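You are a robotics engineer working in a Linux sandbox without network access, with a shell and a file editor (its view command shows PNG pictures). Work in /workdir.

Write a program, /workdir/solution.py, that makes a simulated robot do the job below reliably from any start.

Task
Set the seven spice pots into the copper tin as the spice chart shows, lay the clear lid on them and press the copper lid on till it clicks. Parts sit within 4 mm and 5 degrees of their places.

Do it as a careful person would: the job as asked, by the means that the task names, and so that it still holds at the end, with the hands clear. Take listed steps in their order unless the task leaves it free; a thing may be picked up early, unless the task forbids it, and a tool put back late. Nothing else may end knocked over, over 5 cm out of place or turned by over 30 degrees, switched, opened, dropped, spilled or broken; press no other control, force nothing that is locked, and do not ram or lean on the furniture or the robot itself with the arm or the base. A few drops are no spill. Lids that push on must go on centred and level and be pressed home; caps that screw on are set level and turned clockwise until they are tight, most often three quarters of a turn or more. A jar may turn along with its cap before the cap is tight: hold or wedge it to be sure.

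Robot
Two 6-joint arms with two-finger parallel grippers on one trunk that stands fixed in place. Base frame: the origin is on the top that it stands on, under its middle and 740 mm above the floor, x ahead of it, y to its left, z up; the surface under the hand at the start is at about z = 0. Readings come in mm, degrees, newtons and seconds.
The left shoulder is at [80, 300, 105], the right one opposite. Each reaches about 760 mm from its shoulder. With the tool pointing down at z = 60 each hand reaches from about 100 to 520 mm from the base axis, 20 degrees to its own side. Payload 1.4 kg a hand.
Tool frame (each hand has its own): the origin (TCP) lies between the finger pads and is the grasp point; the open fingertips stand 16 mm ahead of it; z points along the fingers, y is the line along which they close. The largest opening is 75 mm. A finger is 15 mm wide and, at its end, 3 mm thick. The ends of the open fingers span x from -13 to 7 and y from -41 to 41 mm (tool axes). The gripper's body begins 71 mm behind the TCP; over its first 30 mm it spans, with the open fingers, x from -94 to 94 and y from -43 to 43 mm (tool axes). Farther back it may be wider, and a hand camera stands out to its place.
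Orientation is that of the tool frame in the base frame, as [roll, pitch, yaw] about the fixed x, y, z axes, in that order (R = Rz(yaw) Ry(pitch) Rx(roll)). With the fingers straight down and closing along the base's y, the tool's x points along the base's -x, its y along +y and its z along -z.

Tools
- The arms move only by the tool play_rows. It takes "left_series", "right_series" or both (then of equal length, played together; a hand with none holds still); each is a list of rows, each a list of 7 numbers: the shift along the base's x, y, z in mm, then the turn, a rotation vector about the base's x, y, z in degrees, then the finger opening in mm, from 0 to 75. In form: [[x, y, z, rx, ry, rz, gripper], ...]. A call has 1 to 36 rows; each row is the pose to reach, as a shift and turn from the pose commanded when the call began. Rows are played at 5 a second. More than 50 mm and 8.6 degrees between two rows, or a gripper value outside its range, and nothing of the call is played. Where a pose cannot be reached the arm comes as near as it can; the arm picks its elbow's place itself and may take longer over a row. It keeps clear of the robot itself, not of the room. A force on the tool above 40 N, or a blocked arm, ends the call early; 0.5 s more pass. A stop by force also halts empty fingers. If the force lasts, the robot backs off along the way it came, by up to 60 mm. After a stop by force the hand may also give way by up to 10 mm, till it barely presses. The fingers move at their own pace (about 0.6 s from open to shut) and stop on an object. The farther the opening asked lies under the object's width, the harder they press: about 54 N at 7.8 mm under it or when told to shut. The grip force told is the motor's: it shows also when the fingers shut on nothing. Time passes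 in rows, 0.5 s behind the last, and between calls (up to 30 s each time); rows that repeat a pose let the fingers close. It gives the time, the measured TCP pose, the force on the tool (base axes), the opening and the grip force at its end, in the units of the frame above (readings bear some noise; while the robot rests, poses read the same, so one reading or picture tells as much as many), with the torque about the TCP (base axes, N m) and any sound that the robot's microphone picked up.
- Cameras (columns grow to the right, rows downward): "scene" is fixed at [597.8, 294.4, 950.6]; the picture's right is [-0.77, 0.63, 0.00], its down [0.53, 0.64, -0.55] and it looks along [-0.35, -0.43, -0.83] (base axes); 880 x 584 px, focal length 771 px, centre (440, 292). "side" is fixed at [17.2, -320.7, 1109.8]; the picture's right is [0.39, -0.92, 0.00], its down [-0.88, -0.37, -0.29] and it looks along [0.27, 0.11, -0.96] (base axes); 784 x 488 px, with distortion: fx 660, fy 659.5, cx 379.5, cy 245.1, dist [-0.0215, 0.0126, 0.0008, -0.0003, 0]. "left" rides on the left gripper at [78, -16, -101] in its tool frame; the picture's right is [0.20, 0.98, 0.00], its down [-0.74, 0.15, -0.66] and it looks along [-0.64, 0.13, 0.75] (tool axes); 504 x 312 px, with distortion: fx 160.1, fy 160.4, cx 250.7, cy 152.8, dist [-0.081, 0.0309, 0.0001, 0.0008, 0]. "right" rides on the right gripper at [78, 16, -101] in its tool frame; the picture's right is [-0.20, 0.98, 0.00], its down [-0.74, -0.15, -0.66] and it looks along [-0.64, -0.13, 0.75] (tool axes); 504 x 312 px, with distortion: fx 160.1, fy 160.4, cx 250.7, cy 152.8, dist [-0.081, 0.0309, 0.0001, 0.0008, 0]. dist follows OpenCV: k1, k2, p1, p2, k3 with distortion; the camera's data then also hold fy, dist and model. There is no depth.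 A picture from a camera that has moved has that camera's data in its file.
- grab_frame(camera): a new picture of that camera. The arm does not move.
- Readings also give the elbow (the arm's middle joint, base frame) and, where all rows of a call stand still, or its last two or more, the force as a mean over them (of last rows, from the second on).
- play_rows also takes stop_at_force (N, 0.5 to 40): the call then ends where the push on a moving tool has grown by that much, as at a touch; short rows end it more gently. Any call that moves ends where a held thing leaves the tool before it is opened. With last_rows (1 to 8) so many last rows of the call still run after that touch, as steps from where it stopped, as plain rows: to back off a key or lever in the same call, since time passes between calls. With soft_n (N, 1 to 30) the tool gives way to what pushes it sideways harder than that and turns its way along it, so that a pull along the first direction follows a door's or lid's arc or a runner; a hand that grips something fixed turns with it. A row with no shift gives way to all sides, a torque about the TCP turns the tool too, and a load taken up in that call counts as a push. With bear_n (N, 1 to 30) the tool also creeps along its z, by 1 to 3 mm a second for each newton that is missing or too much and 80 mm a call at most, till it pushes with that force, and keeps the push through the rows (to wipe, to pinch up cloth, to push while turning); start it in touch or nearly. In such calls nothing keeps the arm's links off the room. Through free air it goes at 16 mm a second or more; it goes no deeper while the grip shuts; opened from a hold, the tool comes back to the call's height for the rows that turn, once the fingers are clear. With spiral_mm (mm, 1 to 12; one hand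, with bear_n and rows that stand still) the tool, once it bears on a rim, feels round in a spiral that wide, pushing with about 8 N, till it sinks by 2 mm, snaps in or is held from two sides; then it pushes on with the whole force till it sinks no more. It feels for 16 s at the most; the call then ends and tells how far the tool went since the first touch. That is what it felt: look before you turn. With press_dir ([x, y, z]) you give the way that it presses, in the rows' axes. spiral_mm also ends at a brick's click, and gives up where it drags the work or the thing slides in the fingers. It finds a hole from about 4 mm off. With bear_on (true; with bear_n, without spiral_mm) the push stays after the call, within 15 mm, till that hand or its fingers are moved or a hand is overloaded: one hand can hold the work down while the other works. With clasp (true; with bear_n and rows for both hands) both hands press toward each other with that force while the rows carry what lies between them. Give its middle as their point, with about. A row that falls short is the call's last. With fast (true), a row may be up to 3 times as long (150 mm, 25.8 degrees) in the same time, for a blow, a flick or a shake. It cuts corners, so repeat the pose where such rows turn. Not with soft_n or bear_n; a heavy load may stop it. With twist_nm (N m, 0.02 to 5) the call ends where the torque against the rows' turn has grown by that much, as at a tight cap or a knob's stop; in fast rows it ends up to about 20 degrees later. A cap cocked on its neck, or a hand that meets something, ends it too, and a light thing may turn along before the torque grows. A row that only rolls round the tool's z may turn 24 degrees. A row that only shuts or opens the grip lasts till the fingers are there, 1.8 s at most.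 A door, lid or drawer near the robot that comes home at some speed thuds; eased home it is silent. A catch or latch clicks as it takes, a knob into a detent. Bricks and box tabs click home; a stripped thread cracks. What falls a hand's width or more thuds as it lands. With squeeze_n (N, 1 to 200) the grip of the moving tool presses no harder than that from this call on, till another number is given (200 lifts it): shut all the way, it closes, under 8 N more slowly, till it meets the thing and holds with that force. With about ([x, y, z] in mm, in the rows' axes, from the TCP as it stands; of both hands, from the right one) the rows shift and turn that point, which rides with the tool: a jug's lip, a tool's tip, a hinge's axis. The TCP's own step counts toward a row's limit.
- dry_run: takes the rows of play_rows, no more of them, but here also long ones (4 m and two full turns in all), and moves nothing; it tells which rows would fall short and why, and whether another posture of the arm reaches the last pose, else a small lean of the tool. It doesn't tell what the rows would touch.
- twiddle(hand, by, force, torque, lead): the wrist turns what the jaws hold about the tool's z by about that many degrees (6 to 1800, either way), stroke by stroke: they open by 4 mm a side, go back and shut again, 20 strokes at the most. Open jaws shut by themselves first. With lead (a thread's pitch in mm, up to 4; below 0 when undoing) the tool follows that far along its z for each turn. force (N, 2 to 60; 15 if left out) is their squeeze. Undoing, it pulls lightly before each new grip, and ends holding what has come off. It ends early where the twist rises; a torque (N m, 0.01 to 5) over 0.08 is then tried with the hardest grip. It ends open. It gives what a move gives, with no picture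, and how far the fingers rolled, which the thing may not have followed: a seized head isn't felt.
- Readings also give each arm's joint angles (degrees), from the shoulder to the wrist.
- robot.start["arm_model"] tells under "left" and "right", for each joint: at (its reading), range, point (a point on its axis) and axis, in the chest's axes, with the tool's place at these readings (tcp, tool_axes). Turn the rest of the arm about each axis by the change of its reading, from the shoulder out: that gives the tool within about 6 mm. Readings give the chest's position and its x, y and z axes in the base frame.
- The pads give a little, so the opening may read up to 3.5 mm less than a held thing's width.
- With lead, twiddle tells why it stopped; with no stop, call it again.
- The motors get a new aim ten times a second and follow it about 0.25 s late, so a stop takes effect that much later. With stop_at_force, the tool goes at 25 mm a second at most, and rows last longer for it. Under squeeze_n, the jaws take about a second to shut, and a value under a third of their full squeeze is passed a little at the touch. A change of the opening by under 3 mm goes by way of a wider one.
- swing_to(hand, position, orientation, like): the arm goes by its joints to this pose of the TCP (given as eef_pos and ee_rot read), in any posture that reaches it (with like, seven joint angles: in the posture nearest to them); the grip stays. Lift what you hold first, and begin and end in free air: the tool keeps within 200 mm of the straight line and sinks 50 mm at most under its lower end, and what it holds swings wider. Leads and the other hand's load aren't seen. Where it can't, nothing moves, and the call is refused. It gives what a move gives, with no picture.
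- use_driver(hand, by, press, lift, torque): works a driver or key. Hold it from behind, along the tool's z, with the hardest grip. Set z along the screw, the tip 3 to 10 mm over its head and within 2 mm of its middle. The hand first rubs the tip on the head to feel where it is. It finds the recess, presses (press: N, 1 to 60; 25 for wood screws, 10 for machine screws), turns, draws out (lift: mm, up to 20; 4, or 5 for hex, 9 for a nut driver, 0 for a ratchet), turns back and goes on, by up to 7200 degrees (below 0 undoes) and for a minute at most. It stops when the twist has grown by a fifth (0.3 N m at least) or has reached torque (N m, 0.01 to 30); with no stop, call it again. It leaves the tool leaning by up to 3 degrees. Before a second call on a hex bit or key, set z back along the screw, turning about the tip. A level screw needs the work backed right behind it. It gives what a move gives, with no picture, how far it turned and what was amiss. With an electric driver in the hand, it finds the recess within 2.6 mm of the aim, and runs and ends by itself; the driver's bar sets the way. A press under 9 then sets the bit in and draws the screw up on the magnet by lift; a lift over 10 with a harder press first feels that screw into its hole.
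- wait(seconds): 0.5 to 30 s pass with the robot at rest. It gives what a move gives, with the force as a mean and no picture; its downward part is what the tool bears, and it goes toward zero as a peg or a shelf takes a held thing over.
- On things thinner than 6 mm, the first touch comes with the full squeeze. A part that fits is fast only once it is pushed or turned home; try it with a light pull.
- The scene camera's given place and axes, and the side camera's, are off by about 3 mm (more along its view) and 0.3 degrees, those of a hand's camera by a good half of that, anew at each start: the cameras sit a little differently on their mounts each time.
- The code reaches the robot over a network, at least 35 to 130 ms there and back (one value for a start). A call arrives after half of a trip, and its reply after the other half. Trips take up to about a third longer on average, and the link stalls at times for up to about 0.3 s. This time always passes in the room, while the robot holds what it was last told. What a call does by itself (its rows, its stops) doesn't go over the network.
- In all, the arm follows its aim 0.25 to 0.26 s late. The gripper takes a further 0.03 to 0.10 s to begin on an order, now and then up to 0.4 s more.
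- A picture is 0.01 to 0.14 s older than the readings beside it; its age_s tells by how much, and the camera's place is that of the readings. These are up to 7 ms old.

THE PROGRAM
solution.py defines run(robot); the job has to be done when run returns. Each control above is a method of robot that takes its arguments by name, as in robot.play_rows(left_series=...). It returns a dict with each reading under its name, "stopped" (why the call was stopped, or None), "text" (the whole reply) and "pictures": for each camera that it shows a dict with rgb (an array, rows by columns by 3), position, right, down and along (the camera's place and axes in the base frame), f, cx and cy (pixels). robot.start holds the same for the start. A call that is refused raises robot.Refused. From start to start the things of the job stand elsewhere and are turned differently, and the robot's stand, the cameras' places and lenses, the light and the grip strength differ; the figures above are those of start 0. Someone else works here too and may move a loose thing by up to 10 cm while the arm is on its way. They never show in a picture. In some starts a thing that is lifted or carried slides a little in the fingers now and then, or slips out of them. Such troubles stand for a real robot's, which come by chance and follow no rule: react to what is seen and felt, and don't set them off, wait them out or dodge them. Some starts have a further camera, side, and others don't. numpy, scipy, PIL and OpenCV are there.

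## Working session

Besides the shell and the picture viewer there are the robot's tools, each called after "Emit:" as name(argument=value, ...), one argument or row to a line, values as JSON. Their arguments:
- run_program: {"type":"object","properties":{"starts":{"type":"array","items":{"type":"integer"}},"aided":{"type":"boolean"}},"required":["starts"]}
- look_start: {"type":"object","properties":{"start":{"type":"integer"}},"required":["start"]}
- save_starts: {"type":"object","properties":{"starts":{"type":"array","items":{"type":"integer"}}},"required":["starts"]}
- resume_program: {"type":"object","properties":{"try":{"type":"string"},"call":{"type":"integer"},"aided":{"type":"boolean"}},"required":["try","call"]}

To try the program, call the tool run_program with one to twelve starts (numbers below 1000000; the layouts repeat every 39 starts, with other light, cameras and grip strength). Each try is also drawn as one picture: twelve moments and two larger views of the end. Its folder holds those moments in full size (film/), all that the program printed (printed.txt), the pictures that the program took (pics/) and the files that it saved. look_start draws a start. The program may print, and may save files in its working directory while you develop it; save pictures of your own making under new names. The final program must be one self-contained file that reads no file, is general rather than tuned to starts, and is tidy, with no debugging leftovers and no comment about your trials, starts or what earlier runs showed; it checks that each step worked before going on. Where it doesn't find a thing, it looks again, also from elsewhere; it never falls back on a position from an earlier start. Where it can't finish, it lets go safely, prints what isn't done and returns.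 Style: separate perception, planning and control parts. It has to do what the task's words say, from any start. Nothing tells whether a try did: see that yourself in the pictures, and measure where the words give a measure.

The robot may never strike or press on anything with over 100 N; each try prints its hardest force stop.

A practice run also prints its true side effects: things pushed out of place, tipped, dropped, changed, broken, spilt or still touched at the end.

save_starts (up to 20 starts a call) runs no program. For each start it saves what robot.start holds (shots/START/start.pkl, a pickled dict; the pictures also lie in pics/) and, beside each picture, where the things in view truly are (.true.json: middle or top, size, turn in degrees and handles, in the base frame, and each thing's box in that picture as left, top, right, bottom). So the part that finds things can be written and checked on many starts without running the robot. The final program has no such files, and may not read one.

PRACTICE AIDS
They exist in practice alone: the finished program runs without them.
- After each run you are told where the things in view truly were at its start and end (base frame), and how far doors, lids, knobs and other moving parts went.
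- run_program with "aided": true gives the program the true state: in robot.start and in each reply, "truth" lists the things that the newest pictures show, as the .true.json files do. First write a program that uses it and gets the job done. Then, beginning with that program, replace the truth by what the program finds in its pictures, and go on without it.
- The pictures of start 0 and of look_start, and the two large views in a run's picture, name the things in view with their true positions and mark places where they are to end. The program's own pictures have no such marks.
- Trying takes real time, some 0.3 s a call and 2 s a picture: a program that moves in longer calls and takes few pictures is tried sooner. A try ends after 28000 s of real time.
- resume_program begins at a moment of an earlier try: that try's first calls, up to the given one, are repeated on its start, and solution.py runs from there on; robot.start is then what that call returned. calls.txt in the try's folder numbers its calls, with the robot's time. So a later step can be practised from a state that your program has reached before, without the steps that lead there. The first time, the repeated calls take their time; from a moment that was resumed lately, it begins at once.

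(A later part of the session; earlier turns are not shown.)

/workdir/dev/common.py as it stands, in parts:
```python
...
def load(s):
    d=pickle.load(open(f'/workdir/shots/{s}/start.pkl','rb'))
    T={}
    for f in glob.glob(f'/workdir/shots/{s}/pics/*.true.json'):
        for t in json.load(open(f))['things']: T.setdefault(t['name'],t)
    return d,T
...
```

View /workdir/runs/011_start12/film.png

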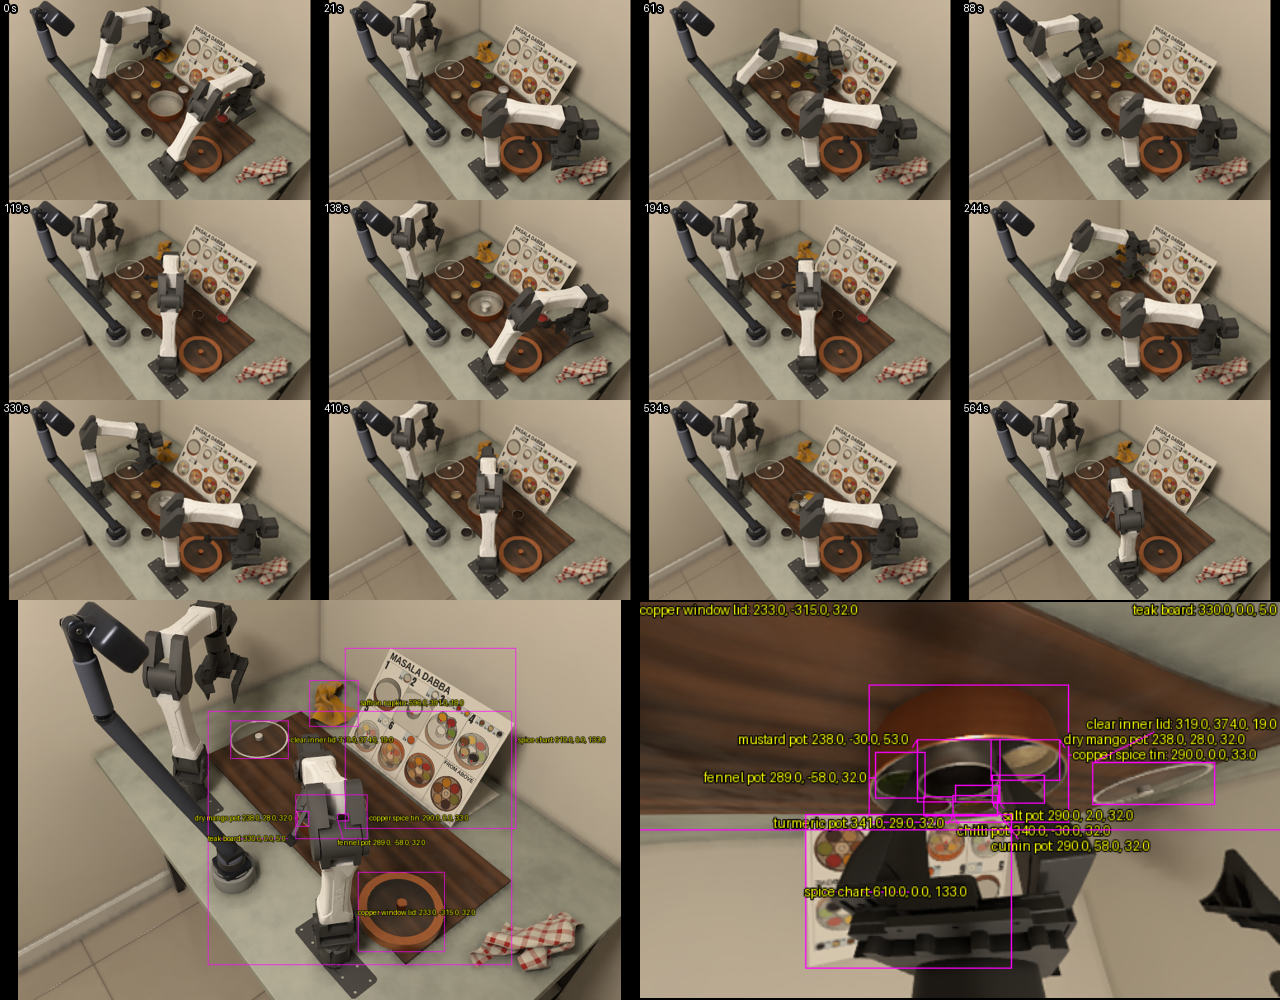

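```bash
cd /workdir/runs/011_start12; ls; head -130 log.txt | cut -c1-230
```

```text
calls.txt
film
film.png
log.pkl
log.txt
pics
printed.txt
solution.py
  0 look scene chi,cle,dry,fen,mus,sal,tin,tur NEW fennel [442.2 166.6  42.   -0.8  -0.2] NEW salt [431.9  31.6  40.7   2.6   2.2] NEW chilli [ 449.9 -234.4   41.7   -0.7    0.3] NEW dry mango [207.9 152.4  41.6   0.8   1.3] NEW m
  0 look side chi,cle,dry,fen,mus,tin,tur 
  1 t4.0 l n11 [-158.7  152.8   27.9    3.1   -7.6   39.7   75. ]  [240.5, 451.5, 151.3] F [0.9, 0.3, 0.3] w 75.0 
  2 look scene chi,cle,dry,fen,mus,sal,tin,tur 
  3 look side chi,cle,dry,fen,mus,tin,tur 
  4 t8.8 r n15 [-92.3 191.2   5.6  -0.6  -0.   72.2  75. ]  [306.8, -105.3, 136.8] F [0.1, -0.2, 0.6] w 75.0 
  5 look right chi,cum,mus,sal,tin NEW cumin [ 362.4 -150.3   43.1   -0.5    0.9] 
  6 t11.7 r n8 [-128.5   85.1   -3.     4.3   -1.    -2.8   75. ]  [177.8, -20.9, 133.4] F [0.6, 0.9, 1.2] w 75.0 
  7 look right cum,dry,mus,tin,tur 
  8 t14.6 r n10 [252.1 -13.3   7.8   9.9  -8.6 -31.   75. ]  [432.8, -34.5, 140.2] F [-3.8, -2.9, -2.0] w 75.0 
  9 look right chi,cle,fen,sal,tur 
  10 t18.4 r n14 [ -67.3 -380.    -7.6   -2.6   13.7  -53.5   75. ]  [363.9, -414.1, 134.0] F [-2.9, 0.2, -2.5] w 75.0 
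  11 look right chi 
  12 t20.9 r n8 [-116.9  -50.    17.6   -4.    -7.3  -21.8   75. ]  [246.5, -463.0, 150.9] F [0.6, -1.0, -0.1] w 75.0 
  13 look scene cle,cop,dry,fen,mus,sal,tin,tur NEW copper lid [ 222.1 -311.6   36.5    0.     0. ] 
  14 look side cle,cop,cum,dry,mus,tin,tur 
  15 t24.8 l n12 [  84.4 -321.2  -14.7   -3.     7.5  -40.3   75. ]  [325.2, 130.2, 138.1] F [-2.9, 1.2, -0.9] w 75.0 
  16 look left cle,cum,fen,sal,tin,tur 
  17 t28.6 l n14 [-139.2 -101.    -4.6   -0.3   -0.5  -66.9   75. ]  [185.4, 27.2, 132.8] F [-0.4, 2.2, -1.1] w 75.0 
  18 look left dry,fen,mus,sal,tin,tur 
  19 t31.6 l n10 [243.8  10.9   1.9  -9.8  -8.   29.2  75. ]  [428.0, 39.4, 132.8] F [-2.6, 3.0, -1.9] w 75.0 
  20 look left chi,cum,fen,sal,tin 
  21 t36.2 l n18 [-70.  375.   -0.3  -0.3  13.7  78.4  75. ]  [359.4, 413.9, 132.8] F [-2.6, -0.5, -0.2] w 75.0 
  22 look left cle 
  23 t38.4 l n7 [-111.7   35.2   17.     5.7   -5.9   -2.2   75. ]  [246.9, 447.5, 148.5] F [1.2, 1.4, 0.8] w 75.0 
  24 t41.0 r n10 [ 10.3 145.1 -18.3   3.1   7.1  33.8  75. ]  [258.4, -320.2, 132.9] F [1.0, 1.5, 0.2] w 75.0 
  25 look right cop,cum,sal 
PLAN salt [426.5  27.2  45.9   0.1   0.1] left cost 0.2 lean 20 open 74 q [ 34.  38.  70.  62.  72. -60.] 
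  26 t44.1 r n10 [ -16.6 -141.    20.2   -3.7   -7.3  -33.8   75. ]  [241.0, -460.0, 154.2] F [-1.4, 0.3, -1.1] w 75.0 
  27 t49.3 l n23 [ 170.3 -388.4  -42.2   -5.3  -12.5 -124.4   73.6]  [418.2, 60.1, 109.0] F [-3.1, 2.0, -1.7] w 75.0 
  28 t50.8 l n4 [ 16.2 -37.   -4.   -1.1   0.  -11.9  73.6]  [434.9, 23.6, 105.3] F [-2.3, 2.2, -2.1] w 75.0 
  29 look left cum,sal,tin 
  30 t52.4 l n4 [ -1.8  -3.  -32.3  -0.1  -0.   -0.3  73.6]  [430.7, 21.5, 70.9] F [2.6, -2.1, 0.7] w 75.0 
  31 look left sal,tin 
  32 t53.6 l n2 [ 2.  -1.1  2.4 -0.4 -0.3  0.2 73.6]  [434.3, 19.2, 75.9] F [-3.0, 1.4, -0.7] w 75.0 
  33 t54.7 l n2 [-1.6  1.2 -2.6  0.   0.3  0.2 73.6]  [432.1, 21.1, 70.7] F [1.8, -1.8, 1.1] w 75.0 
  34 t55.7 l n2 [ 0.6 -0.7  2.6  0.  -0.3  0.  73.6]  [433.8, 19.9, 74.2] F [0.2, -0.8, 0.2] w 75.0 
  35 t57.5 l n6 [ -1.2   0.3 -22.9   0.3   0.2   0.   73.6] {'stop_at_force': 18.0} [430.9, 20.5, 52.9] F [0.6, -0.8, 0.7] w 75.0 
  36 t58.6 l n2 [ 1.7 -0.3 -1.6  0.  -0.3  0.2 73.6]  [433.2, 19.4, 50.7] F [-3.1, 2.7, -0.8] w 75.0 
  37 t59.6 l n2 [-0.6  0.8  0.6  0.   0.2 -0.1 73.6]  [433.2, 20.4, 50.4] F [1.1, -0.1, 1.4] w 75.0 
  38 t61.0 l n2 [0. 0. 0. 0. 0. 0. 0.]  [433.2, 20.2, 50.5] F [0.5, 0.3, 0.3] w 53.9 
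  39 t63.4 l n8 [ 0.2  0.3 60.1  0.  -0.   0.   0. ]  [433.0, 19.9, 110.0] F [-3.2, 3.1, -2.2] w 53.9 
  40 look left tin  held [ 2.1  0.  -5.  20.6  0. ] off [144.   23.8  57.8] tilt 0.4 ERR [ 2.  -1.3 -0.7] ttilt 0
  41 t66.3 l n10 [-143.5  -25.1    0.6    0.5   -0.5  -42.     0. ]  [290.7, -5.1, 111.0] F [0.6, -0.7, -0.7] w 53.9 
  42 look left chi,cum,dry,sal,tin  held [ 2.  -0.1 -4.5 18.3  0.8] off [ 0.2  0.8 58.9] tilt 2.6 ERR [-0.6 -0.1 -0.6] ttilt 1
  43 t67.8 l n3 [-0.4 -1.  -9.6 -0.2 -2.5  0.   0. ] {'stop_at_force': 18.0} [288.6, -5.1, 101.1] F [-0.7, 1.1, -2.1] w 53.9 
  44 look left cum,dry,sal,tin  held [ 1.8 -0.2 -4.3 18.3  1. ] off [-0.8  2.4 48.8] tilt 0.4 ERR [-0.9  0.4 -0.7] ttilt 2
  45 t69.1 l n2 [ 0.8 -2.3  0.3 -0.3 -0.3  0.5  0. ]  [290.0, -7.2, 100.7] F [-0.2, -0.7, -1.0] w 53.9 
  46 t70.3 l n3 [-0.7 -0.3 -9.3  0.2  0.2  0.1  0. ] {'stop_at_force': 18.0} [289.3, -7.1, 92.6] F [1.4, -1.3, -0.8] w 53.9 
  47 look left cum,dry,sal,tin  held [ 1.8 -0.2 -4.1 18.9  1. ] off [ 0.1  0.7 40.5] tilt 0.7 ERR [0.3 0.7 0. ] ttilt 3
  48 t71.6 l n2 [-0.1 -0.7 -1.6 -0.2  0.6 -0.   0. ]  [289.6, -7.8, 91.6] F [-0.1, -0.7, -0.2] w 53.9 
  49 t73.2 l n5 [ -0.5  -0.2 -19.6  -0.2   0.1  -0.2   0. ] {'stop_at_force': 18.0} [288.7, -8.2, 73.2] F [-1.0, -0.5, 0.6] w 53.9 
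  50 look left cum,sal,tin  held [ 1.5 -0.2 -4.1 19.4  0.7] off [-0.4 -0.2 21.5] tilt 0.6 ERR [-0.2  0.9 -0. ] ttilt 2
  51 t75.1 l n5 [  0.4   0.1 -17.6  -0.3   0.5  -0.1   0. ] {'stop_at_force': 18.0} [288.8, -6.8, 54.5] F [-2.0, 2.3, 0.8] w 53.9 
  52 look left sal,tin  held [ 1.5 -0.2 -4.  19.8  0.5] off [-1.3  0.8  2.7] tilt 0.5 ERR [-0.2  0.8 -0.8] ttilt 2
  53 t76.3 l n2 [ 1.3 -0.7  1.3 -0.1  0.4 -0.2  0. ]  [290.1, -7.4, 55.3] F [-1.8, 1.0, -0.6] w 53.9 
  54 t77.6 l n3 [ 0.  -0.2 -5.   0.4  0.1 -0.1  0. ] {'stop_at_force': 18.0} [290.3, -7.4, 53.7] F [-0.2, 0.8, 6.3] w 53.9 
  55 t78.6 l n2 [ 0.   0.   0.   0.   0.   0.  60.6]  [290.2, -7.2, 51.1] F [0.3, -0.1, 1.1] w 60.9 
  56 t80.4 l n6 [ 0.   0.3 22.   0.  -0.  -0.  60.6]  [290.5, -9.7, 69.7] F [-0.3, -1.0, -0.6] w 60.9 
  57 t81.8 l n4 [ 0.   0.4 33.   0.  -0.  -0.  75. ]  [290.1, -8.7, 103.8] F [2.2, -1.7, 1.0] w 75.0 
  58 look left cum,dry,mus,sal,tin 
LETGO salt sal[1.  1.2 3.4] tin [281.    0.9  56.2]
PLAN salt [282.    2.1  51.1  -2.4   1.6] right cost 0.0 lean 10 open 74 q [ 53.  24.  90.  69. 102. 107.] 
  59 t87.8 l n23 [-20.5 321.4  32.4   8.5   3.2 124.7  75. ]  [271.2, 313.0, 136.5] F [-0.6, 0.2, -1.2] w 75.0 
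  60 t90.6 l n11 [-20.7 137.   13.9  -1.1   3.1  53.5  75. ]  [249.4, 450.0, 151.3] F [-1.1, -0.7, -1.4] w 75.0 
  61 t94.5 r n16 [ 34.6 481.2 -49.7   5.3  -3.5 -14.1  73.6]  [275.5, 21.0, 104.7] F [0.6, 0.6, -0.1] w 75.0 
  62 look right cum,mus,tin 
  63 look right cum,mus,tin 
  64 look scene chi,cle,cop,cum,dry,mus,tin 
  65 look side chi,cle,cop,cum,dry,mus,tin 
  66 t100.4 r n19 [  49.8 -122.8   28.8   -4.     7.8   90.1   73.6]  [325.2, -102.9, 132.7] F [-0.5, -0.5, 0.0] w 75.0 
  67 look right chi,cle,cum,dry,tin,tur 
  68 t103.1 r n8 [-147.9   85.2    1.4   -0.1    0.5   30.5   73.6]  [174.4, -16.4, 132.5] F [1.5, 1.6, 1.4] w 75.0 
  69 look right cum,dry,mus,tin,tur 
  70 t106.2 r n10 [251.4 -15.7   4.4   9.4  -8.3 -30.1  73.6]  [430.5, -32.2, 139.0] F [-2.9, -2.2, -1.9] w 75.0 
  71 look right chi,cle,fen,tin,tur 
  72 t110.3 r n14 [ -69.4 -380.9   -4.6   -2.9   12.9  -54.2   73.6]  [359.5, -413.7, 133.9] F [-2.7, 1.3, -0.3] w 75.0 
  73 look right chi 
  74 look scene chi,cle,cop,dry,fen,mus,sal,tin,tur NEW salt [288.3   6.7  42.5   1.6   1.9] 
PLAN salt [288.3   6.7  42.5   1.6   1.9] right cost 0.0 lean 10 open 74 q [ 51.  28.  86.  68. 100.  87.] 
  75 t115.4 r n15 [-72.2 438.1 -30.5   0.1  -5.7 -17.5  73.6]  [287.9, 27.8, 103.0] F [-2.0, -2.8, -1.1] w 75.0 
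  76 look right cum,fen,mus,tin,tur LOST {'salt'} 
  77 look right cum,fen,mus,sal,tin,tur NEW salt [282.6  -2.5  47.2  -0.   -2.2] 
PLAN salt [282.6  -2.5  47.2  -0.   -2.2] right cost 0.0 lean 10 open 74 q [ 51.  22.  94.  65.  98. 105.] 
  78 t118.9 r n7 [ -7.7 -13.9   2.    4.3  -0.5 -18.5  73.6]  [278.7, 11.1, 104.4] F [1.2, 2.4, 1.4] w 75.0 
  79 look right cum,mus,sal,tin 
  80 t120.5 r n4 [  1.9   4.4 -27.3  -1.5  -0.2  -0.2  73.6]  [280.0, 15.4, 78.9] F [0.9, -0.2, 1.3] w 75.0 
  81 look right cum,mus,tin 
  82 look right cum,mus,tin LOST {'salt'} 
SETBACK not seen between the fingers
  83 look scene chi,cle,cop,cum,dry,mus,tin,tur 
  84 look side chi,cle,cop,cum,dry,mus,tin,tur 
  85 t123.7 r n3 [ 0.1 -0.2 25.6  0.  -0.   0.  73.6]  [280.6, 15.4, 101.3] F [-0.3, 0.2, -0.9] w 75.0 
  86 t127.9 r n18 [  44.4 -116.8   31.9   -4.1    3.9   90.5   73.6]  [327.0, -102.1, 134.7] F [1.7, 0.7, 0.3] w 75.0 
  87 look right chi,cle,cum,dry,tin,tur 
  88 t130.7 r n8 [-149.5   84.7   -0.1    0.1    0.5   30.1   73.6]  [176.2, -16.1, 136.2] F [-0.4, -0.2, -0.6] w 75.0 
  89 look right cum,dry,mus,tin,tur 
  90 t133.8 r n10 [249.5 -15.8   0.9   8.9  -8.3 -29.9  73.6]  [424.9, -31.7, 135.3] F [-3.5, -1.9, -1.5] w 75.0 
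  91 look right chi,cle,fen,tin,tur 
  92 t137.8 r n14 [ -63.9 -381.1   -0.7   -2.9   12.5  -54.1   73.6]  [364.3, -415.2, 133.6] F [-3.2, 0.9, -2.0] w 75.0 
  93 look right chi 
  94 look scene chi,cle,cop,dry,fen,mus,sal,tin,tur NEW salt [288.3   6.6  42.5   1.7   1.9] 
PLAN salt [288.3   6.6  42.5   1.7   1.9] right cost 0.0 lean 10 open 74 q [ 51.  28.  86.  69. 100.  93.] 
  95 t142.8 r n15 [-77.2 440.1 -30.1   0.4  -5.3 -23.7  73.6]  [283.3, 27.2, 107.1] F [-1.8, -1.7, -0.3] w 75.0 
  96 look right cum,fen,mus,tin,tur 
  97 look right cum,fen,mus,sal,tin,tur 
  98 t144.9 r n4 [ -1.9 -10.4 -26.8   1.1   2.3  -0.5  73.6]  [283.1, 14.8, 77.9] F [1.4, 2.1, 0.8] w 75.0 
  99 look right cum,mus,sal,tin 
  100 t146.1 r n2 [-2.1  2.1  2.8  0.2 -0.8  0.2 73.6]  [281.1, 17.3, 80.7] F [2.0, 2.3, 1.4] w 75.0 
  101 t148.0 r n6 [ -1.6  -0.4 -22.   -0.3  -0.2   0.   73.6] {'stop_at_force': 18.0} [279.3, 16.9, 60.3] F [0.6, 0.2, 0.6] w 75.0 
  102 t149.0 r n2 [ 0.2 -0.  -1.6 -0.1  0.  -0.1 73.6]  [279.0, 17.3, 58.7] F [0.3, -0.4, 1.3] w 75.0 
  103 t150.2 r n2 [0. 0. 0. 0. 0. 0. 0.]  [279.3, 17.0, 58.4] F [-2.2, -1.8, 0.1] w 54.3 
  104 t152.2 r n7 [ 0.3 -0.4 54.1 -0.  -0.  -0.   0. ]  [279.8, 18.3, 110.5] F [0.4, -0.7, -2.4] w 54.3 
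  105 look right chi,cum,fen,mus,tin  held [ 0.1  0.  -4.9 10.2  0. ] off [ 0.8 -1.1 55.7] tilt 3.4 ERR [-0.2 -0.3  2.3] ttilt 0
  106 t154.4 r n6 [ -1.6   1.7   3.2   1.   -2.4 -12.2   0. ]  [277.0, 17.9, 113.3] F [0.6, 1.2, -1.2] w 54.3 
  107 look right chi,cum,mus,sal,tin  held [-1.1 -0.3 -5.3 12.4 -0.3] off [-3.1 -1.8 56.2] tilt 2.0 ERR [-1.5  0.7 -0.3] ttilt 3
  108 t155.9 r n3 [ 2.8  2.2 -7.4 -1.6 -1.2 -0.   0. ] {'stop_at_force': 18.0} [279.5, 19.7, 107.5] F [-1.5, -1.4, -1.5] w 54.3 
  109 look right cum,mus,sal,tin  held [-1.3 -0.6 -5.1 12.2 -0.2] off [-0.7 -0.3 51. ] tilt 0.0 ERR [-1.7  0.8  0.5] ttilt 5
  110 t157.2 r n2 [ 0.8  0.2 -2.  -0.  -0.  -0.1  0. ]  [279.9, 20.4, 106.1] F [-1.4, -1.6, -0.5] w 54.3 
  111 t158.7 r n4 [  0.4  -0.3 -10.6   0.1   0.1   0.    0. ] {'stop_at_force': 18.0} [281.6, 20.2, 96.0] F [0.3, 0.0, 0.7] w 54.3 
  112 look right cum,mus,tin  held [-1.2 -0.6 -5.  12.2 -0.2] off [ 0.5  0.8 39.7] tilt 0.1 ERR [-2.5  0.8  0.2] ttilt 5
  113 t159.9 r n2 [-0.5 -0.8 -0.8 -0.1 -0.   0.   0. ]  [281.5, 19.5, 94.5] F [0.1, 0.9, 0.4] w 54.3 
  114 t161.5 r n5 [ -0.5   0.1 -18.3   0.   -0.1   0.    0. ] {'stop_at_force': 18.0} [279.9, 20.1, 76.3] F [-0.1, -0.3, 0.4] w 54.3 
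  115 look right cum,mus,sal,tin  held [-1.  -0.7 -5.5 13.2 -1. ] off [-0.5 -0.1 19.4] tilt 1.3 ERR [-2.5  1.3 -0.1] ttilt 5
  116 t163.3 r n5 [  0.3   0.4 -15.7  -1.3   0.1   0.    0. ] {'stop_at_force': 18.0} [280.0, 19.7, 60.8] F [1.2, 1.6, 2.9] w 54.3 
  117 look right mus,tin  held [-1.  -0.7 -5.6 13.3 -0.9] off [ 0.4 -0.9  4.2] tilt 0.3 ERR [-2.6  0.2 -0.3] ttilt 5
  118 t164.7 r n3 [-0.4  1.  -5.8 -0.3  0.2 -0.1  0. ] {'stop_at_force': 18.0} [279.7, 20.4, 59.4] F [1.4, -0.9, 10.1] w 54.3 
  119 t165.9 r n2 [ 0.   0.   0.   0.   0.   0.  60.6]  [279.0, 20.8, 55.5] F [0.6, -0.5, 1.2] w 60.5 
  120 t167.8 r n6 [ 0.1 -0.2 22.   0.  -0.   0.  60.6]  [279.2, 21.0, 74.8] F [-0.5, 0.1, -0.8] w 60.5 
  121 t169.2 r n4 [ 0.1 -0.3 30.1  0.  -0.   0.  75. ]  [281.2, 21.0, 104.9] F [-0.5, -0.5, -0.8] w 75.0 
```

```bash
cd /workdir/runs/011_start12; tail -n +131 log.txt | grep -E "PLAN|LETGO|SETBACK|held|LOST|NEW" | cut -c1-200
```

```text
LETGO salt sal[ 3.  -1.4  3.2] tin [280.9   1.5  56.4]
PLAN salt [283.9   0.1  51.1  -1.5  -0.9] right cost 0.0 lean 10 open 74 q [ 52.  22.  93.  66. 100. 106.] 
  131 look right chi,cum,mus,sal,tin  held [-1.  -0.2 -6.1 14.8  0. ] off [ 3.7 -0.6 53.2] tilt 3.7 ERR [-0.5  0.5 -1.3] ttilt 0
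  133 look right cum,mus,sal,tin  held [-1.1 -0.4 -6.1 15.1  0.8] off [ 0.3  0.6 60.9] tilt 0.5 ERR [-0.8  0.6 -1.6] ttilt 3
  135 look right cum,mus,sal,tin  held [-1.3 -0.4 -6.2 15.2  1.1] off [-0.6 -2.4 47. ] tilt 0.8 ERR [-0.8  0.4 -1.5] ttilt 4
  138 look right cum,mus,sal,tin  held [-1.7 -0.5 -6.2 15.6  1. ] off [-1.1 -1.  38.7] tilt 0.3 ERR [-1.2 -0.  -1.8] ttilt 4
  142 look right cum,mus,sal,tin  held [-1.5 -0.5 -6.2 15.8  0.9] off [-0.  -0.5 21.9] tilt 0.1 ERR [-1.1  0.5 -1.6] ttilt 4
  145 look right mus,sal,tin  held [-1.3 -0.5 -6.3 15.9  1. ] off [0.4 0.8 3.9] tilt 0.1 ERR [-0.7  0.8 -1.6] ttilt 4
LETGO salt sal[ 2.7 -2.7 -0.1] tin [280.1   2.8  56.3]
PLAN salt [282.8   0.1  47.7  -0.    0. ] right cost 0.0 lean 10 open 74 q [ 51.  24.  91.  68. 100. 106.] 
  159 look right chi,cum,mus,sal,tin  held [ 0.7 -0.1 -4.7 12.2  0.7] off [ 2.8 -3.3 55.4] tilt 2.2 ERR [ 1.2 -3.  -4.1] ttilt 0
  161 look right chi,cum,mus,sal,tin  held [ 0.5 -0.2 -4.7 12.3  0.7] off [-0.1  0.1 59.1] tilt 0.6 ERR [ 0.9 -2.8 -4.4] ttilt 2
  163 look right cum,mus,sal,tin  held [ 0.6 -0.3 -4.6 12.4  0.8] off [-0.6 -0.7 51.2] tilt 0.2 ERR [ 1.4 -2.8 -4.3] ttilt 2
  166 look right cum,mus,tin  held [ 0.6 -0.3 -4.6 12.3  0.8] off [-0.8 -0.7 39.2] tilt 0.2 ERR [ 1.1 -2.8 -4.3] ttilt 2
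  169 look right cum,mus,sal,tin  held [ 0.6 -0.3 -4.7 12.8  0.6] off [ 0.2  0.7 19.7] tilt 0.8 ERR [ 1.1 -3.1 -4.8] ttilt 2
  172 look right mus,tin  held [ 0.6 -0.3 -4.7 12.8  0.6] off [ 0.4 -0.8  6.5] tilt 0.2 ERR [ 1.4 -2.8 -4. ] ttilt 3
LETGO salt sal[ 0.4  0.  -0. ] tin [280.2   2.6  56.1]
PLAN fennel [435.2 165.   45.9  -0.1  -0. ] left cost 0.0 lean 10 open 74 q [ 22.  29.  83.  66.  80. -80.] 
  189 t247.9 l n8 [-0.2  0.3 60.   0.  -0.   0.   0. ]  [446.9, 155.0, 95.0] F [1.0, 0.5, 1.1] w 0.0 {'stopped': 'stopped in row 7 (left hand): the held thing left the tool; the commanded pose is now 
SETBACK it slipped out of the fingers
  190 look scene cle,cop,dry,fen,mus,tin,tur NEW fennel [437.8 168.2  42.2  -0.8  -0.5] 
PLAN fennel [437.8 168.2  42.2  -0.8  -0.5] left cost 0.0 lean 10 open 74 q [ 21.  29.  84.  64.  81. -80.] 
  199 look left dry,fen,tin,tur  held [ 0.6  0.  -4.3  8.1 -1.1] off [155.9 220.4  57.3] tilt 1.9 ERR [1.1 0.7 1.8] ttilt 0
  201 look left fen,mus,sal,tin  held [ 0.8  0.  -4.1  7.9 -1.4] off [-0.6 -0.6 60.2] tilt 0.4 ERR [ 1.4 -1.   0.7] ttilt 2
  203 look left fen,mus,sal,tin  held [ 0.9  0.  -4.2  7.9 -1.5] off [-2.1  1.7 47. ] tilt 0.5 ERR [ 0.8 -0.3  0.5] ttilt 3
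  208 look left fen,mus,sal,tin  held [ 0.9  0.  -4.2  7.8 -1.6] off [ 0.3  0.7 36.9] tilt 0.4 ERR [ 1.3 -0.4  0.4] ttilt 3
  212 look left fen,mus,sal,tin  held [ 1.1  0.  -4.2  7.6 -1.7] off [-0.   0.4 21.4] tilt 0.1 ERR [1.  0.2 0.9] ttilt 2
  214 look left fen,mus,sal,tin  held [ 1.1  0.  -4.2  7.4 -1.9] off [0.5 0.1 5.5] tilt 0.5 ERR [ 0.5 -0.2 -0. ] ttilt 2
LETGO fennel sal[0.1 2.  0.5] fen[-0.5 -0.2  0.5] tin [279.9   2.7  55.8]
PLAN chilli [ 443.5 -236.    45.8   -0.2    0. ] right cost 0.6 lean 28 open 74 q [ 17.  28.  86.  68. 118.  95.] 
  231 look right chi,cop  held [ 5.9  0.1 -7.2 29.  -0.8] off [ 113.  -208.9   59.2] tilt 1.8 ERR [ 1.8 -0.4  0.7] ttilt 0
  233 look right chi,cum,fen,sal,tin,tur  held [ 6.1  0.2 -7.1 27.9 -0.4] off [-1.8 -1.4 59.6] tilt 1.2 ERR [-0.1 -0.7  0.1] ttilt 2
  235 look right chi,cum,fen,sal,tin,tur  held [ 6.2  0.3 -6.9 27.4  0.1] off [ 0.2  0.4 50.9] tilt 0.3 ERR [-0.3 -0.8 -0.6] ttilt 1
  238 look right chi,cum,fen,tin,tur  held [ 6.5  0.4 -6.6 26.8  0.3] off [ 0.3  0.6 40.2] tilt 0.6 ERR [-0.1 -0.6 -0.3] ttilt 1
  240 look right chi,cum,fen,tin,tur LOST {'salt'}  held [ 6.3  0.4 -6.9 27.1  0.3] off [-0.1 -0.7 19. ] tilt 0.5 ERR [ 0.1 -0.8 -0.5] ttilt 1
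  242 look right chi,fen,tin  held [ 6.5  0.5 -6.8 27.1  0.4] off [-0.1  0.3  3.4] tilt 0.4 ERR [-0.7  0.1 -0.1] ttilt 1
  247 look right chi,cum,fen,sal,tin,tur NEW salt [279.9   5.1  48.6   0.4  -0.7] 
LETGO chilli sal[-0.2  2.4  1.4] fen[-0.4 -0.3  1.2] chi[1.7 0.3 0.6] tin [280.1   2.8  55.6]
PLAN turmeric [330.5 150.7  45.8   0.    0. ] left cost 0.6 lean 10 open 74 q [  32.   10.  110.   63.   80. -106.] 
  258 look left cum,dry,tin,tur  held [-2.  -0.1 -2.7  8.1  0.3] off [  0.8 117.9  58.1] tilt 1.9 ERR [-0.2 -1.4  1.6] ttilt 0
  260 look left dry,tin,tur  held [-2.3 -0.1 -2.7  8.2  0.2] off [-2.  -2.5 60.4] tilt 0.3 ERR [0.4 0.5 0.9] ttilt 2
  262 look left dry,fen,tin,tur  held [-2.5 -0.1 -2.5  8.3  0.2] off [-0.8  2.5 49.9] tilt 0.5 ERR [0.5 0.7 1.4] ttilt 2
  266 look left dry,fen,tin,tur  held [-2.6 -0.1 -2.2  8.3  0.2] off [-0.   1.3 37.4] tilt 0.1 ERR [0.3 1.4 1.9] ttilt 2
  270 look left dry,fen,tin,tur  held [-2.7 -0.1 -2.1  8.3  0.2] off [ 0.8 -0.1 22. ] tilt 0.2 ERR [0.3 1.  1.5] ttilt 1
  273 look left dry,fen,sal,tin  held [-2.7 -0.2 -2.2  8.3  0.2] off [-0.1  0.8  5.6] tilt 0.3 ERR [-0.6  1.9  2.1] ttilt 1
LETGO turmeric sal[-2.5  1.4  1. ] fen[-1.5  0.1  1.1] chi[-0.3 -1.   0.8] tur[0.2 2.  3.2] tin [281.    2.5  55.6]
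PLAN turmeric [331.7  33.6  50.4  -1.2   1.9] left cost 0.6 lean 10 open 74 q [ 46.  23.  92.  65.  80. -98.] 
  287 look left cum,dry,tin,tur  held [ 3.   0.  -5.9 10.7  1.4] off [ 1.4  1.3 56.8] tilt 1.3 ERR [1.2 1.3 1.3] ttilt 0
  289 look left cum,dry,tin,tur  held [ 3.1 -0.1 -6.  10.4  2.2] off [ 1.6  0.4 61.4] tilt 0.4 ERR [0.9 1.6 0.9] ttilt 1
  291 look left cum,dry,fen,tin,tur  held [ 3.  -0.1 -6.1 10.3  2.6] off [-0.9  1.8 47.8] tilt 0.9 ERR [1.3 1.1 1.3] ttilt 1
  296 look left cum,dry,fen,tin,tur  held [ 3.  -0.3 -5.9 10.   3.1] off [-0.7 -0.2 38.4] tilt 0.5 ERR [0.6 1.  0.9] ttilt 1
  299 look left cum,dry,fen,tin,tur  held [ 3.1 -0.4 -5.5  9.5  3.5] off [-1.   0.8 20.2] tilt 0.9 ERR [0.2 1.8 1.7] ttilt 0
  302 look left cum,dry,fen,sal,tin  held [ 3.  -0.4 -5.5  9.4  3.5] off [ 0.8 -0.3  7. ] tilt 0.4 ERR [0.3 1.7 1.5] ttilt 1
LETGO turmeric sal[-2.6  1.1  0.8] fen[-1.8  0.   1. ] chi[-0.7 -1.8  0.6] tur[0.6 0.6 3.7] tin [280.6   2.3  55.9]
PLAN turmeric [331.6  32.   51.1  -1.2   1.7] right cost 0.5 lean 28 open 74 q [53. 20. 99. 34. 97.  8.] 
  322 look right chi,dry,sal,tin,tur  held [ 2.7  0.3 -6.6 28.6  0.1] off [ 0.3 -1.4 57. ] tilt 1.4 ERR [ 1.  -0.   0.5] ttilt 0
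  324 look right chi,dry,sal,tin,tur  held [ 3.   0.5 -6.8 28.5  0.1] off [ 0.2  0.3 61.3] tilt 0.7 ERR [ 0.8 -0.4 -0.2] ttilt 1
  326 look right chi,dry,sal,tin,tur  held [ 2.9  0.5 -6.8 28.6  0.4] off [-0.1 -1.6 49.1] tilt 0.8 ERR [ 1.3  0.3 -0.4] ttilt 2
  330 look right chi,dry,sal,tin,tur  held [ 2.5  0.5 -6.9 28.7  0.7] off [-1.3 -1.3 39.1] tilt 0.4 ERR [ 1.2 -0.3 -0.4] ttilt 2
  336 look right chi,dry,fen,tin,tur  held [ 2.5  0.7 -7.  29.2  0.5] off [ 0.8 -0.  20.7] tilt 0.2 ERR [ 0.1  0.  -0.8] ttilt 1
  338 look right chi,fen,tin,tur  held [ 2.7  0.8 -7.  29.5  0.3] off [ 0.7 -0.2  6.1] tilt 0.3 ERR [-0.  -0.1 -1.4] ttilt 1
LETGO turmeric sal[-0.7  3.   1.2] fen[-0.7  0.1  1.6] chi[ 0.1 -0.9  1.3] tur[0.8 0.4 0.8] tin [279.9   2.4  55.4]
PLAN cumin [ 362.2 -146.8   44.9   -0.1    0.1] right cost 0.7 lean 28 open 74 q [ 35.  19.  99.  67. 118. 102.] 
  354 look right cum  held [ 5.   0.  -7.4 28.7 -0.7] off [  84.  -207.6   57.8] tilt 1.8 ERR [ 1.5 -0.8  0.3] ttilt 0
  357 look right cum,sal,tin,tur  held [ 5.6  0.2 -7.2 29.3 -0.3] off [ 1.5 -0.6 60.2] tilt 1.2 ERR [ 0.8  0.4 -0.2] ttilt 2
  359 look right cum,sal,tin,tur  held [ 5.9  0.3 -7.3 29.8 -0.2] off [-2.7 -0.8 49. ] tilt 0.8 ERR [ 1.1  0.2 -0.5] ttilt 1
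  363 look right cum,tin,tur  held [ 5.8  0.4 -7.4 29.9 -0.1] off [ 0.1  0.5 41.9] tilt 0.3 ERR [ 0.2 -0.3 -0.6] ttilt 1
  366 look right chi,cum,tin,tur LOST {'salt'}  held [ 5.9  0.5 -7.5 30.1 -0.1] off [-0.2 -0.2 20. ] tilt 0.3 ERR [ 0.8 -0.1 -0.5] ttilt 1
  368 look right chi,cum,sal,tin,tur NEW salt [279.1   5.3  48.   -2.2   2.5]  held [ 5.9  0.5 -7.7 30.2 -0.1] off [0.3 0.1 3.3] tilt 0.3 ERR [ 0.3  0.2 -0.2] ttilt 1
LETGO cumin sal[-0.7  3.7  0.4] fen[-0.   0.3  1.6] chi[ 0.8 -0.4  1.2] tur[0.8 0.5 1.1] cum[-0.   1.3  0.9] tin [279.3   2.   55.4]
PLAN dry mango [200.2 148.4  45.6   0.4   0.2] left cost 0.4 lean 10 open 74 q [  51.  -12.  131.   64.   80. -106.] 
  385 look left chi,cum,fen,sal,tin,tur  held [ 0.5  0.  -4.4 10.3  0. ] off [-29.9 117.6  58.7] tilt 0.4 ERR [-1.4  0.6  1.2] ttilt 0
  388 look left cle,cop,dry,fen,tin  held [-0.5  0.  -5.5 10.8 -0.3] off [ 0.3  0.  58.3] tilt 0.6 ERR [-0.3  0.2 -1.2] ttilt 1
  390 look left chi,cle,dry,fen,tin,tur  held [-0.1 -0.  -5.7 10.6 -0.8] off [-0.8  1.1 47.8] tilt 1.0 ERR [ 0.8  0.6 -0.7] ttilt 0
  394 look left cle,dry,fen,tin,tur  held [ 0.1 -0.1 -6.  10.4 -1.1] off [-0.5  0.1 40.1] tilt 0.4 ERR [ 1.2  0.3 -1.4] ttilt 1
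  396 look left chi,dry,fen,tin,tur  held [ 0.3 -0.  -6.1 10.2 -1.1] off [ 0.5 -0.2 20.9] tilt 0.3 ERR [ 1.1  0.9 -1.6] ttilt 1
  398 look left dry,fen,sal,tin,tur  held [ 0.7 -0.  -6.2 10.6 -1.3] off [ 0.5 -0.1  5.4] tilt 0.2 ERR [ 1.1  0.  -2.1] ttilt 1
LETGO dry mango sal[-1.9  1.6  1.2] fen[-0.7  0.2  1.7] chi[ 0.2 -1.2  1.4] tur[ 0.8 -0.2  1.5] cum[-0.1 -0.1  1.6] dry[ 0.1 -1.4  0.9] tin [279.9   2.8  55.1]
PLAN mustard [106.1 -75.3  35.5   0.3   0.2] right cost 2.6 lean 28 open 74 q [ 68. -17. 139.  43.  66. -55.] 
  414 look right cum,dry,mus,sal,tin  held [ 6.4  0.2 -7.7 29.7 -0.1] off [-122.7  -47.8   58.4] tilt 0.7 ERR [0.7 0.2 0.9] ttilt 0
  416 look right cum,dry,fen,mus,tin  held [ 5.9  0.3 -7.9 29.1  0.4] off [-0.7  0.9 59.3] tilt 0.8 ERR [ 2.1 -0.3 -0.2] ttilt 1
  418 look right cum,dry,fen,mus,tin  held [ 5.7  0.5 -8.2 29.1  0.3] off [ 0.6 -2.2 48.7] tilt 0.5 ERR [ 2.3 -0.5 -0.8] ttilt 1
  422 look right dry,fen,mus,tin  held [ 5.5  0.6 -8.3 29.4  0.2] off [ 1.1  1.  39.1] tilt 0.2 ERR [ 1.6 -0.1 -0.4] ttilt 1
```

```bash
cd /workdir/dev; cat common.py; ls ../runs/011_start12/pics | head -20; grep -n "^  189 " ../runs/011_start12/log.txt; sed -n 185,192p ../runs/011_start12/calls.txt | cut -c1-300
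cat > v.py <<'E'
import sys,glob,cv2,numpy as np
run=glob.glob(f'/workdir/runs/{int(sys.argv[1]):03d}_*')[0]
out=sys.argv[2]; sc=float(sys.argv[3]); cols=int(sys.argv[4]); ims=[]
for n in sys.argv[5:]:
    f=glob.glob(f'{run}/pics/{int(n):03d}_*.png')[0]; im=cv2.imread(f); im=cv2.resize(im,(int(504*sc),int(312*sc)),interpolation=cv2.INTER_CUBIC)
    cv2.putText(im,f.split('/')[-1],(5,15),0,0.5,(0,255,255),1); ims.append(im)
while len(ims)%cols: ims.append(0*ims[0])
cv2.imwrite('/workdir/pics/'+out+'.png',np.vstack([np.hstack(ims[i:i+cols]) for i in range(0,len(ims),cols)]))
E
python3 v.py 11 a1 1.25 2 40 58 62 81 105 385
```

```text
import pickle, json, glob, numpy as np
def load(s):
    d=pickle.load(open(f'/workdir/shots/{s}/start.pkl','rb'))
    T={}
    for f in glob.glob(f'/workdir/shots/{s}/pics/*.true.json'):
        for t in json.load(open(f))['things']: T.setdefault(t['name'],t)
    return d,T
import cv2
def proj(p,P):
    P=np.asarray(P,float); d=P-p['position']
    x=d@p['right'];y=d@p['down'];z=d@p['along']
    x=x/z;y=y/z
    k=p.get('dist')
    if k is not None:
        r2=x*x+y*y; s=1+k[0]*r2+k[1]*r2*r2+k[4]*r2**3
        x,y=x*s+2*k[2]*x*y+k[3]*(r2+2*x*x), y*s+k[2]*(r2+2*y*y)+2*k[3]*x*y
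    return np.stack([p['f']*x+p['cx'],p.get('fy',p['f'])*y+p['cy']],-1)
def warp(p,P):
    uv=proj(p,P).astype(np.float32)
    return cv2.remap(p['rgb'],uv[...,0],uv[...,1],cv2.INTER_CUBIC)
def save(n,im): cv2.imwrite('/workdir/pics/'+n,np.ascontiguousarray(im[...,::-1]) if im.ndim==3 else im)
def tile(ims,n):
    ims=list(ims)
    while len(ims)%n: ims.append(np.zeros_like(ims[0]))
    return np.vstack([np.hstack(ims[i:i+n]) for i in range(0,len(ims),n)])
000_left.json
000_left.png
000_right.json
000_right.png
000_scene.json
000_scene.png
000_side.json
000_side.png
002_scene.json
002_scene.png
003_side.json
003_side.png
005_right.json
005_right.png
008_right.json
008_right.png
010_right.json
010_right.png
013_right.json
013_right.png
204:  189 t247.9 l n8 [-0.2  0.3 60.   0.  -0.   0.   0. ]  [446.9, 155.0, 95.0] F [1.0, 0.5, 1.1] w 0.0 {'stopped': 'stopped in row 7 (left hand): the held thing left the tool; the commanded pose is now the measured one', 'stopped in row 7 (left hand)': 'the held thing left the tool; the commanded pose is now the measured one'}
185 242.2 s play_rows
186 243.2 s play_rows
187 244.2 s play_rows
188 245.9 s play_rows
189 247.9 s play_rows
190 248.0 s grab_frame
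191 250.9 s play_rows
192 251.0 s grab_frameTraceback (most recent call last):
  File "/workdir/dev/v.py", line 5, in <module>
    f=glob.glob(f'{run}/pics/{int(n):03d}_*.png')[0]; im=cv2.imread(f); im=cv2.resize(im,(int(504*sc),int(312*sc)),interpolation=cv2.INTER_CUBIC)
      ~~~~~~~~~~~~~~~~~~~~~~~~~~~~~~~~~~~~~~~~~~~^^^
IndexError: list index out of range
```

View /workdir/pics/a1.png

```text
The path /workdir/pics/a1.png does not exist. Please provide a valid path.
```

```bash
cd /workdir/runs/011_start12; ls pics/*.png | sed 's/pics\///' | head -30 | tr '\n' ' '; echo; head -30 calls.txt | tr '\n' ';'; echo; ls pics/*.png | wc -l; grep -c grab_frame calls.txt; cat /workdir/dev/t1.py
```

```text
000_left.png 000_right.png 000_scene.png 000_side.png 002_scene.png 003_side.png 005_right.png 008_right.png 010_right.png 013_right.png 015_scene.png 016_side.png 018_left.png 021_left.png 023_left.png 026_left.png 029_right.png 035_left.png 037_left.png 048_left.png 051_left.png 053_left.png 056_left.png 060_left.png 062_left.png 069_left.png 075_right.png 076_right.png 077_scene.png 078_side.png 
1 4.0 s play_rows;2 4.1 s grab_frame;3 4.9 s grab_frame;4 8.8 s play_rows;5 8.9 s grab_frame;6 11.7 s play_rows;7 11.8 s grab_frame;8 14.6 s play_rows;9 14.7 s grab_frame;10 18.4 s play_rows;11 18.5 s grab_frame;12 20.9 s play_rows;13 21.0 s grab_frame;14 21.5 s grab_frame;15 24.8 s play_rows;16 24.9 s grab_frame;17 28.6 s play_rows;18 28.8 s grab_frame;19 31.6 s play_rows;20 31.7 s grab_frame;21 36.2 s play_rows;22 36.3 s grab_frame;23 38.4 s play_rows;24 41.0 s play_rows;25 41.1 s grab_frame;26 44.1 s play_rows;27 49.3 s play_rows;28 50.8 s play_rows;29 50.9 s grab_frame;30 52.4 s play_rows;
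147
143
import sys,time,types
from common import load,pickle,json
exec(open('p0.py').read()+open('p1.py').read())
np.set_printoptions(precision=1,suppress=True,linewidth=200)
TN={TIN:'copper spice tin',CLEAR_LID:'clear inner lid',COPPER_LID:'copper window lid',**{n:n+' pot' for n in CHART}}
def err(sc,n,t):
    f=sc.frame(n); s=SHAPES[n]; c=f[:3,3]+f[:3,2]*(s.knob-s.height)/2
    return np.r_[c-t['centre'],tilt_degrees(f)-t['tilt']]
def mk(d):
    rd=Readings(d); return Scene(types.SimpleNamespace(start=d),rd,{s:Kinematics(d,s) for s in SIDES}),rd
if __name__=='__main__':
  if sys.argv[1]=='fixed':
    for s in range(int(sys.argv[2]),39,2):
        d,T=load(s); o=f'{s}'
        for cam in('scene','side'):
            sc,rd=mk(d); t=time.time(); seen=sc.study(cam,d['pictures'][cam])
            box={t['name'] for t in json.load(open(f'/workdir/shots/{s}/pics/000_{cam}.true.json'))['things'] if 'box' in t}
            o+=f' | {len(seen)} miss {[n[:4] for n in SHAPES if n not in seen and TN[n] in box]} '+' '.join(f'BAD {n} {err(sc,n,T[TN[n]])}' for n in seen if np.abs(err(sc,n,T[TN[n]])[:2]).max()>30)
        print(o.replace("'",''),round(time.time()-t,1))
  else:
    for run in sys.argv[1:]:
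        d,log=pickle.load(open(f'../runs/{run}/log.pkl','rb')); sc,rd=mk(d)
        k=sc.calibration.arms['left']; print(np.degrees(k.inverse(rd.hand('left'))[0]-rd.angles('left')))
        for i,l in enumerate(log):
            rd.reply=l['last']; t=time.time(); T={t['name']:t for t in l['out']['truth']}
            if TIN in sc.known and TN[TIN] in T and np.abs(err(sc,TIN,T[TN[TIN]])).max()>25: sc.forget(TIN)
            seen=sc.study(l['cam'],l['out']['pictures'][l['cam']])
            if i<5 or i%6==2: print(i,l['cam'],len(seen),len(sc.known),round(time.time()-t,2),np.abs([err(sc,n,T[TN[n]]) for n in sc.known if TN[n] in T]).max(0))
        print(np.degrees(k.inverse(rd.hand('left'))[0]-rd.angles('left')))
        for s in SIDES: print(sc.belief[s,'mount'][:3],np.sqrt(np.diag(sc.belief.spread(sc.belief.select((s,'mount')))))[:3])
```

```bash
cd /workdir/dev; cat > rep.py <<'E'
import glob,pickle,cv2,numpy as np
def rundir(n): return glob.glob(f'/workdir/runs/{int(n):03d}_*')[0]
def picmap(n):
    d=rundir(n); calls=[int(l.split()[0]) for l in open(d+'/calls.txt') if 'grab_frame' in l]
    pics=sorted((f for f in glob.glob(d+'/pics/*.png') if '/000_' not in f),key=lambda f:int(f.split('/')[-1].split('_')[0]))
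    return dict(zip(calls,pics))
def loadrun(n):
    start,log=pickle.load(open(rundir(n)+'/log.pkl','rb')); pm=picmap(n)
    for i,(k,kw,o) in enumerate(log):
        if k=='grab_frame': o['pictures'][kw['camera']]['rgb']=cv2.imread(pm[i+1])[...,::-1]
    return start,log
E
cat > v.py <<'E'
import sys
from rep import *
pm=picmap(sys.argv[1]); out=sys.argv[2]; sc=float(sys.argv[3]); cols=int(sys.argv[4]); ims=[]
for n in sys.argv[5:]:
    f=pm[int(n)]; im=cv2.imread(f)
    if sc<0 and im.shape[1]==504: im=cv2.resize(im[30:230,112:392],None,fx=-sc,fy=-sc,interpolation=cv2.INTER_CUBIC)
    else: im=cv2.resize(im,(int(504*sc),int(312*sc)),interpolation=cv2.INTER_CUBIC)
    cv2.putText(im,n+' '+f.split('_')[-1][:-4],(5,15),0,0.5,(0,255,255),1); ims.append(im)
while len(ims)%cols: ims.append(0*ims[0])
cv2.imwrite('/workdir/pics/'+out+'.png',np.vstack([np.hstack(ims[i:i+cols]) for i in range(0,len(ims),cols)]))
E
python3 v.py 11 a1 -1.6 3 40 58 62 81 105 385 260 354 44
```

```text
(no output)
```

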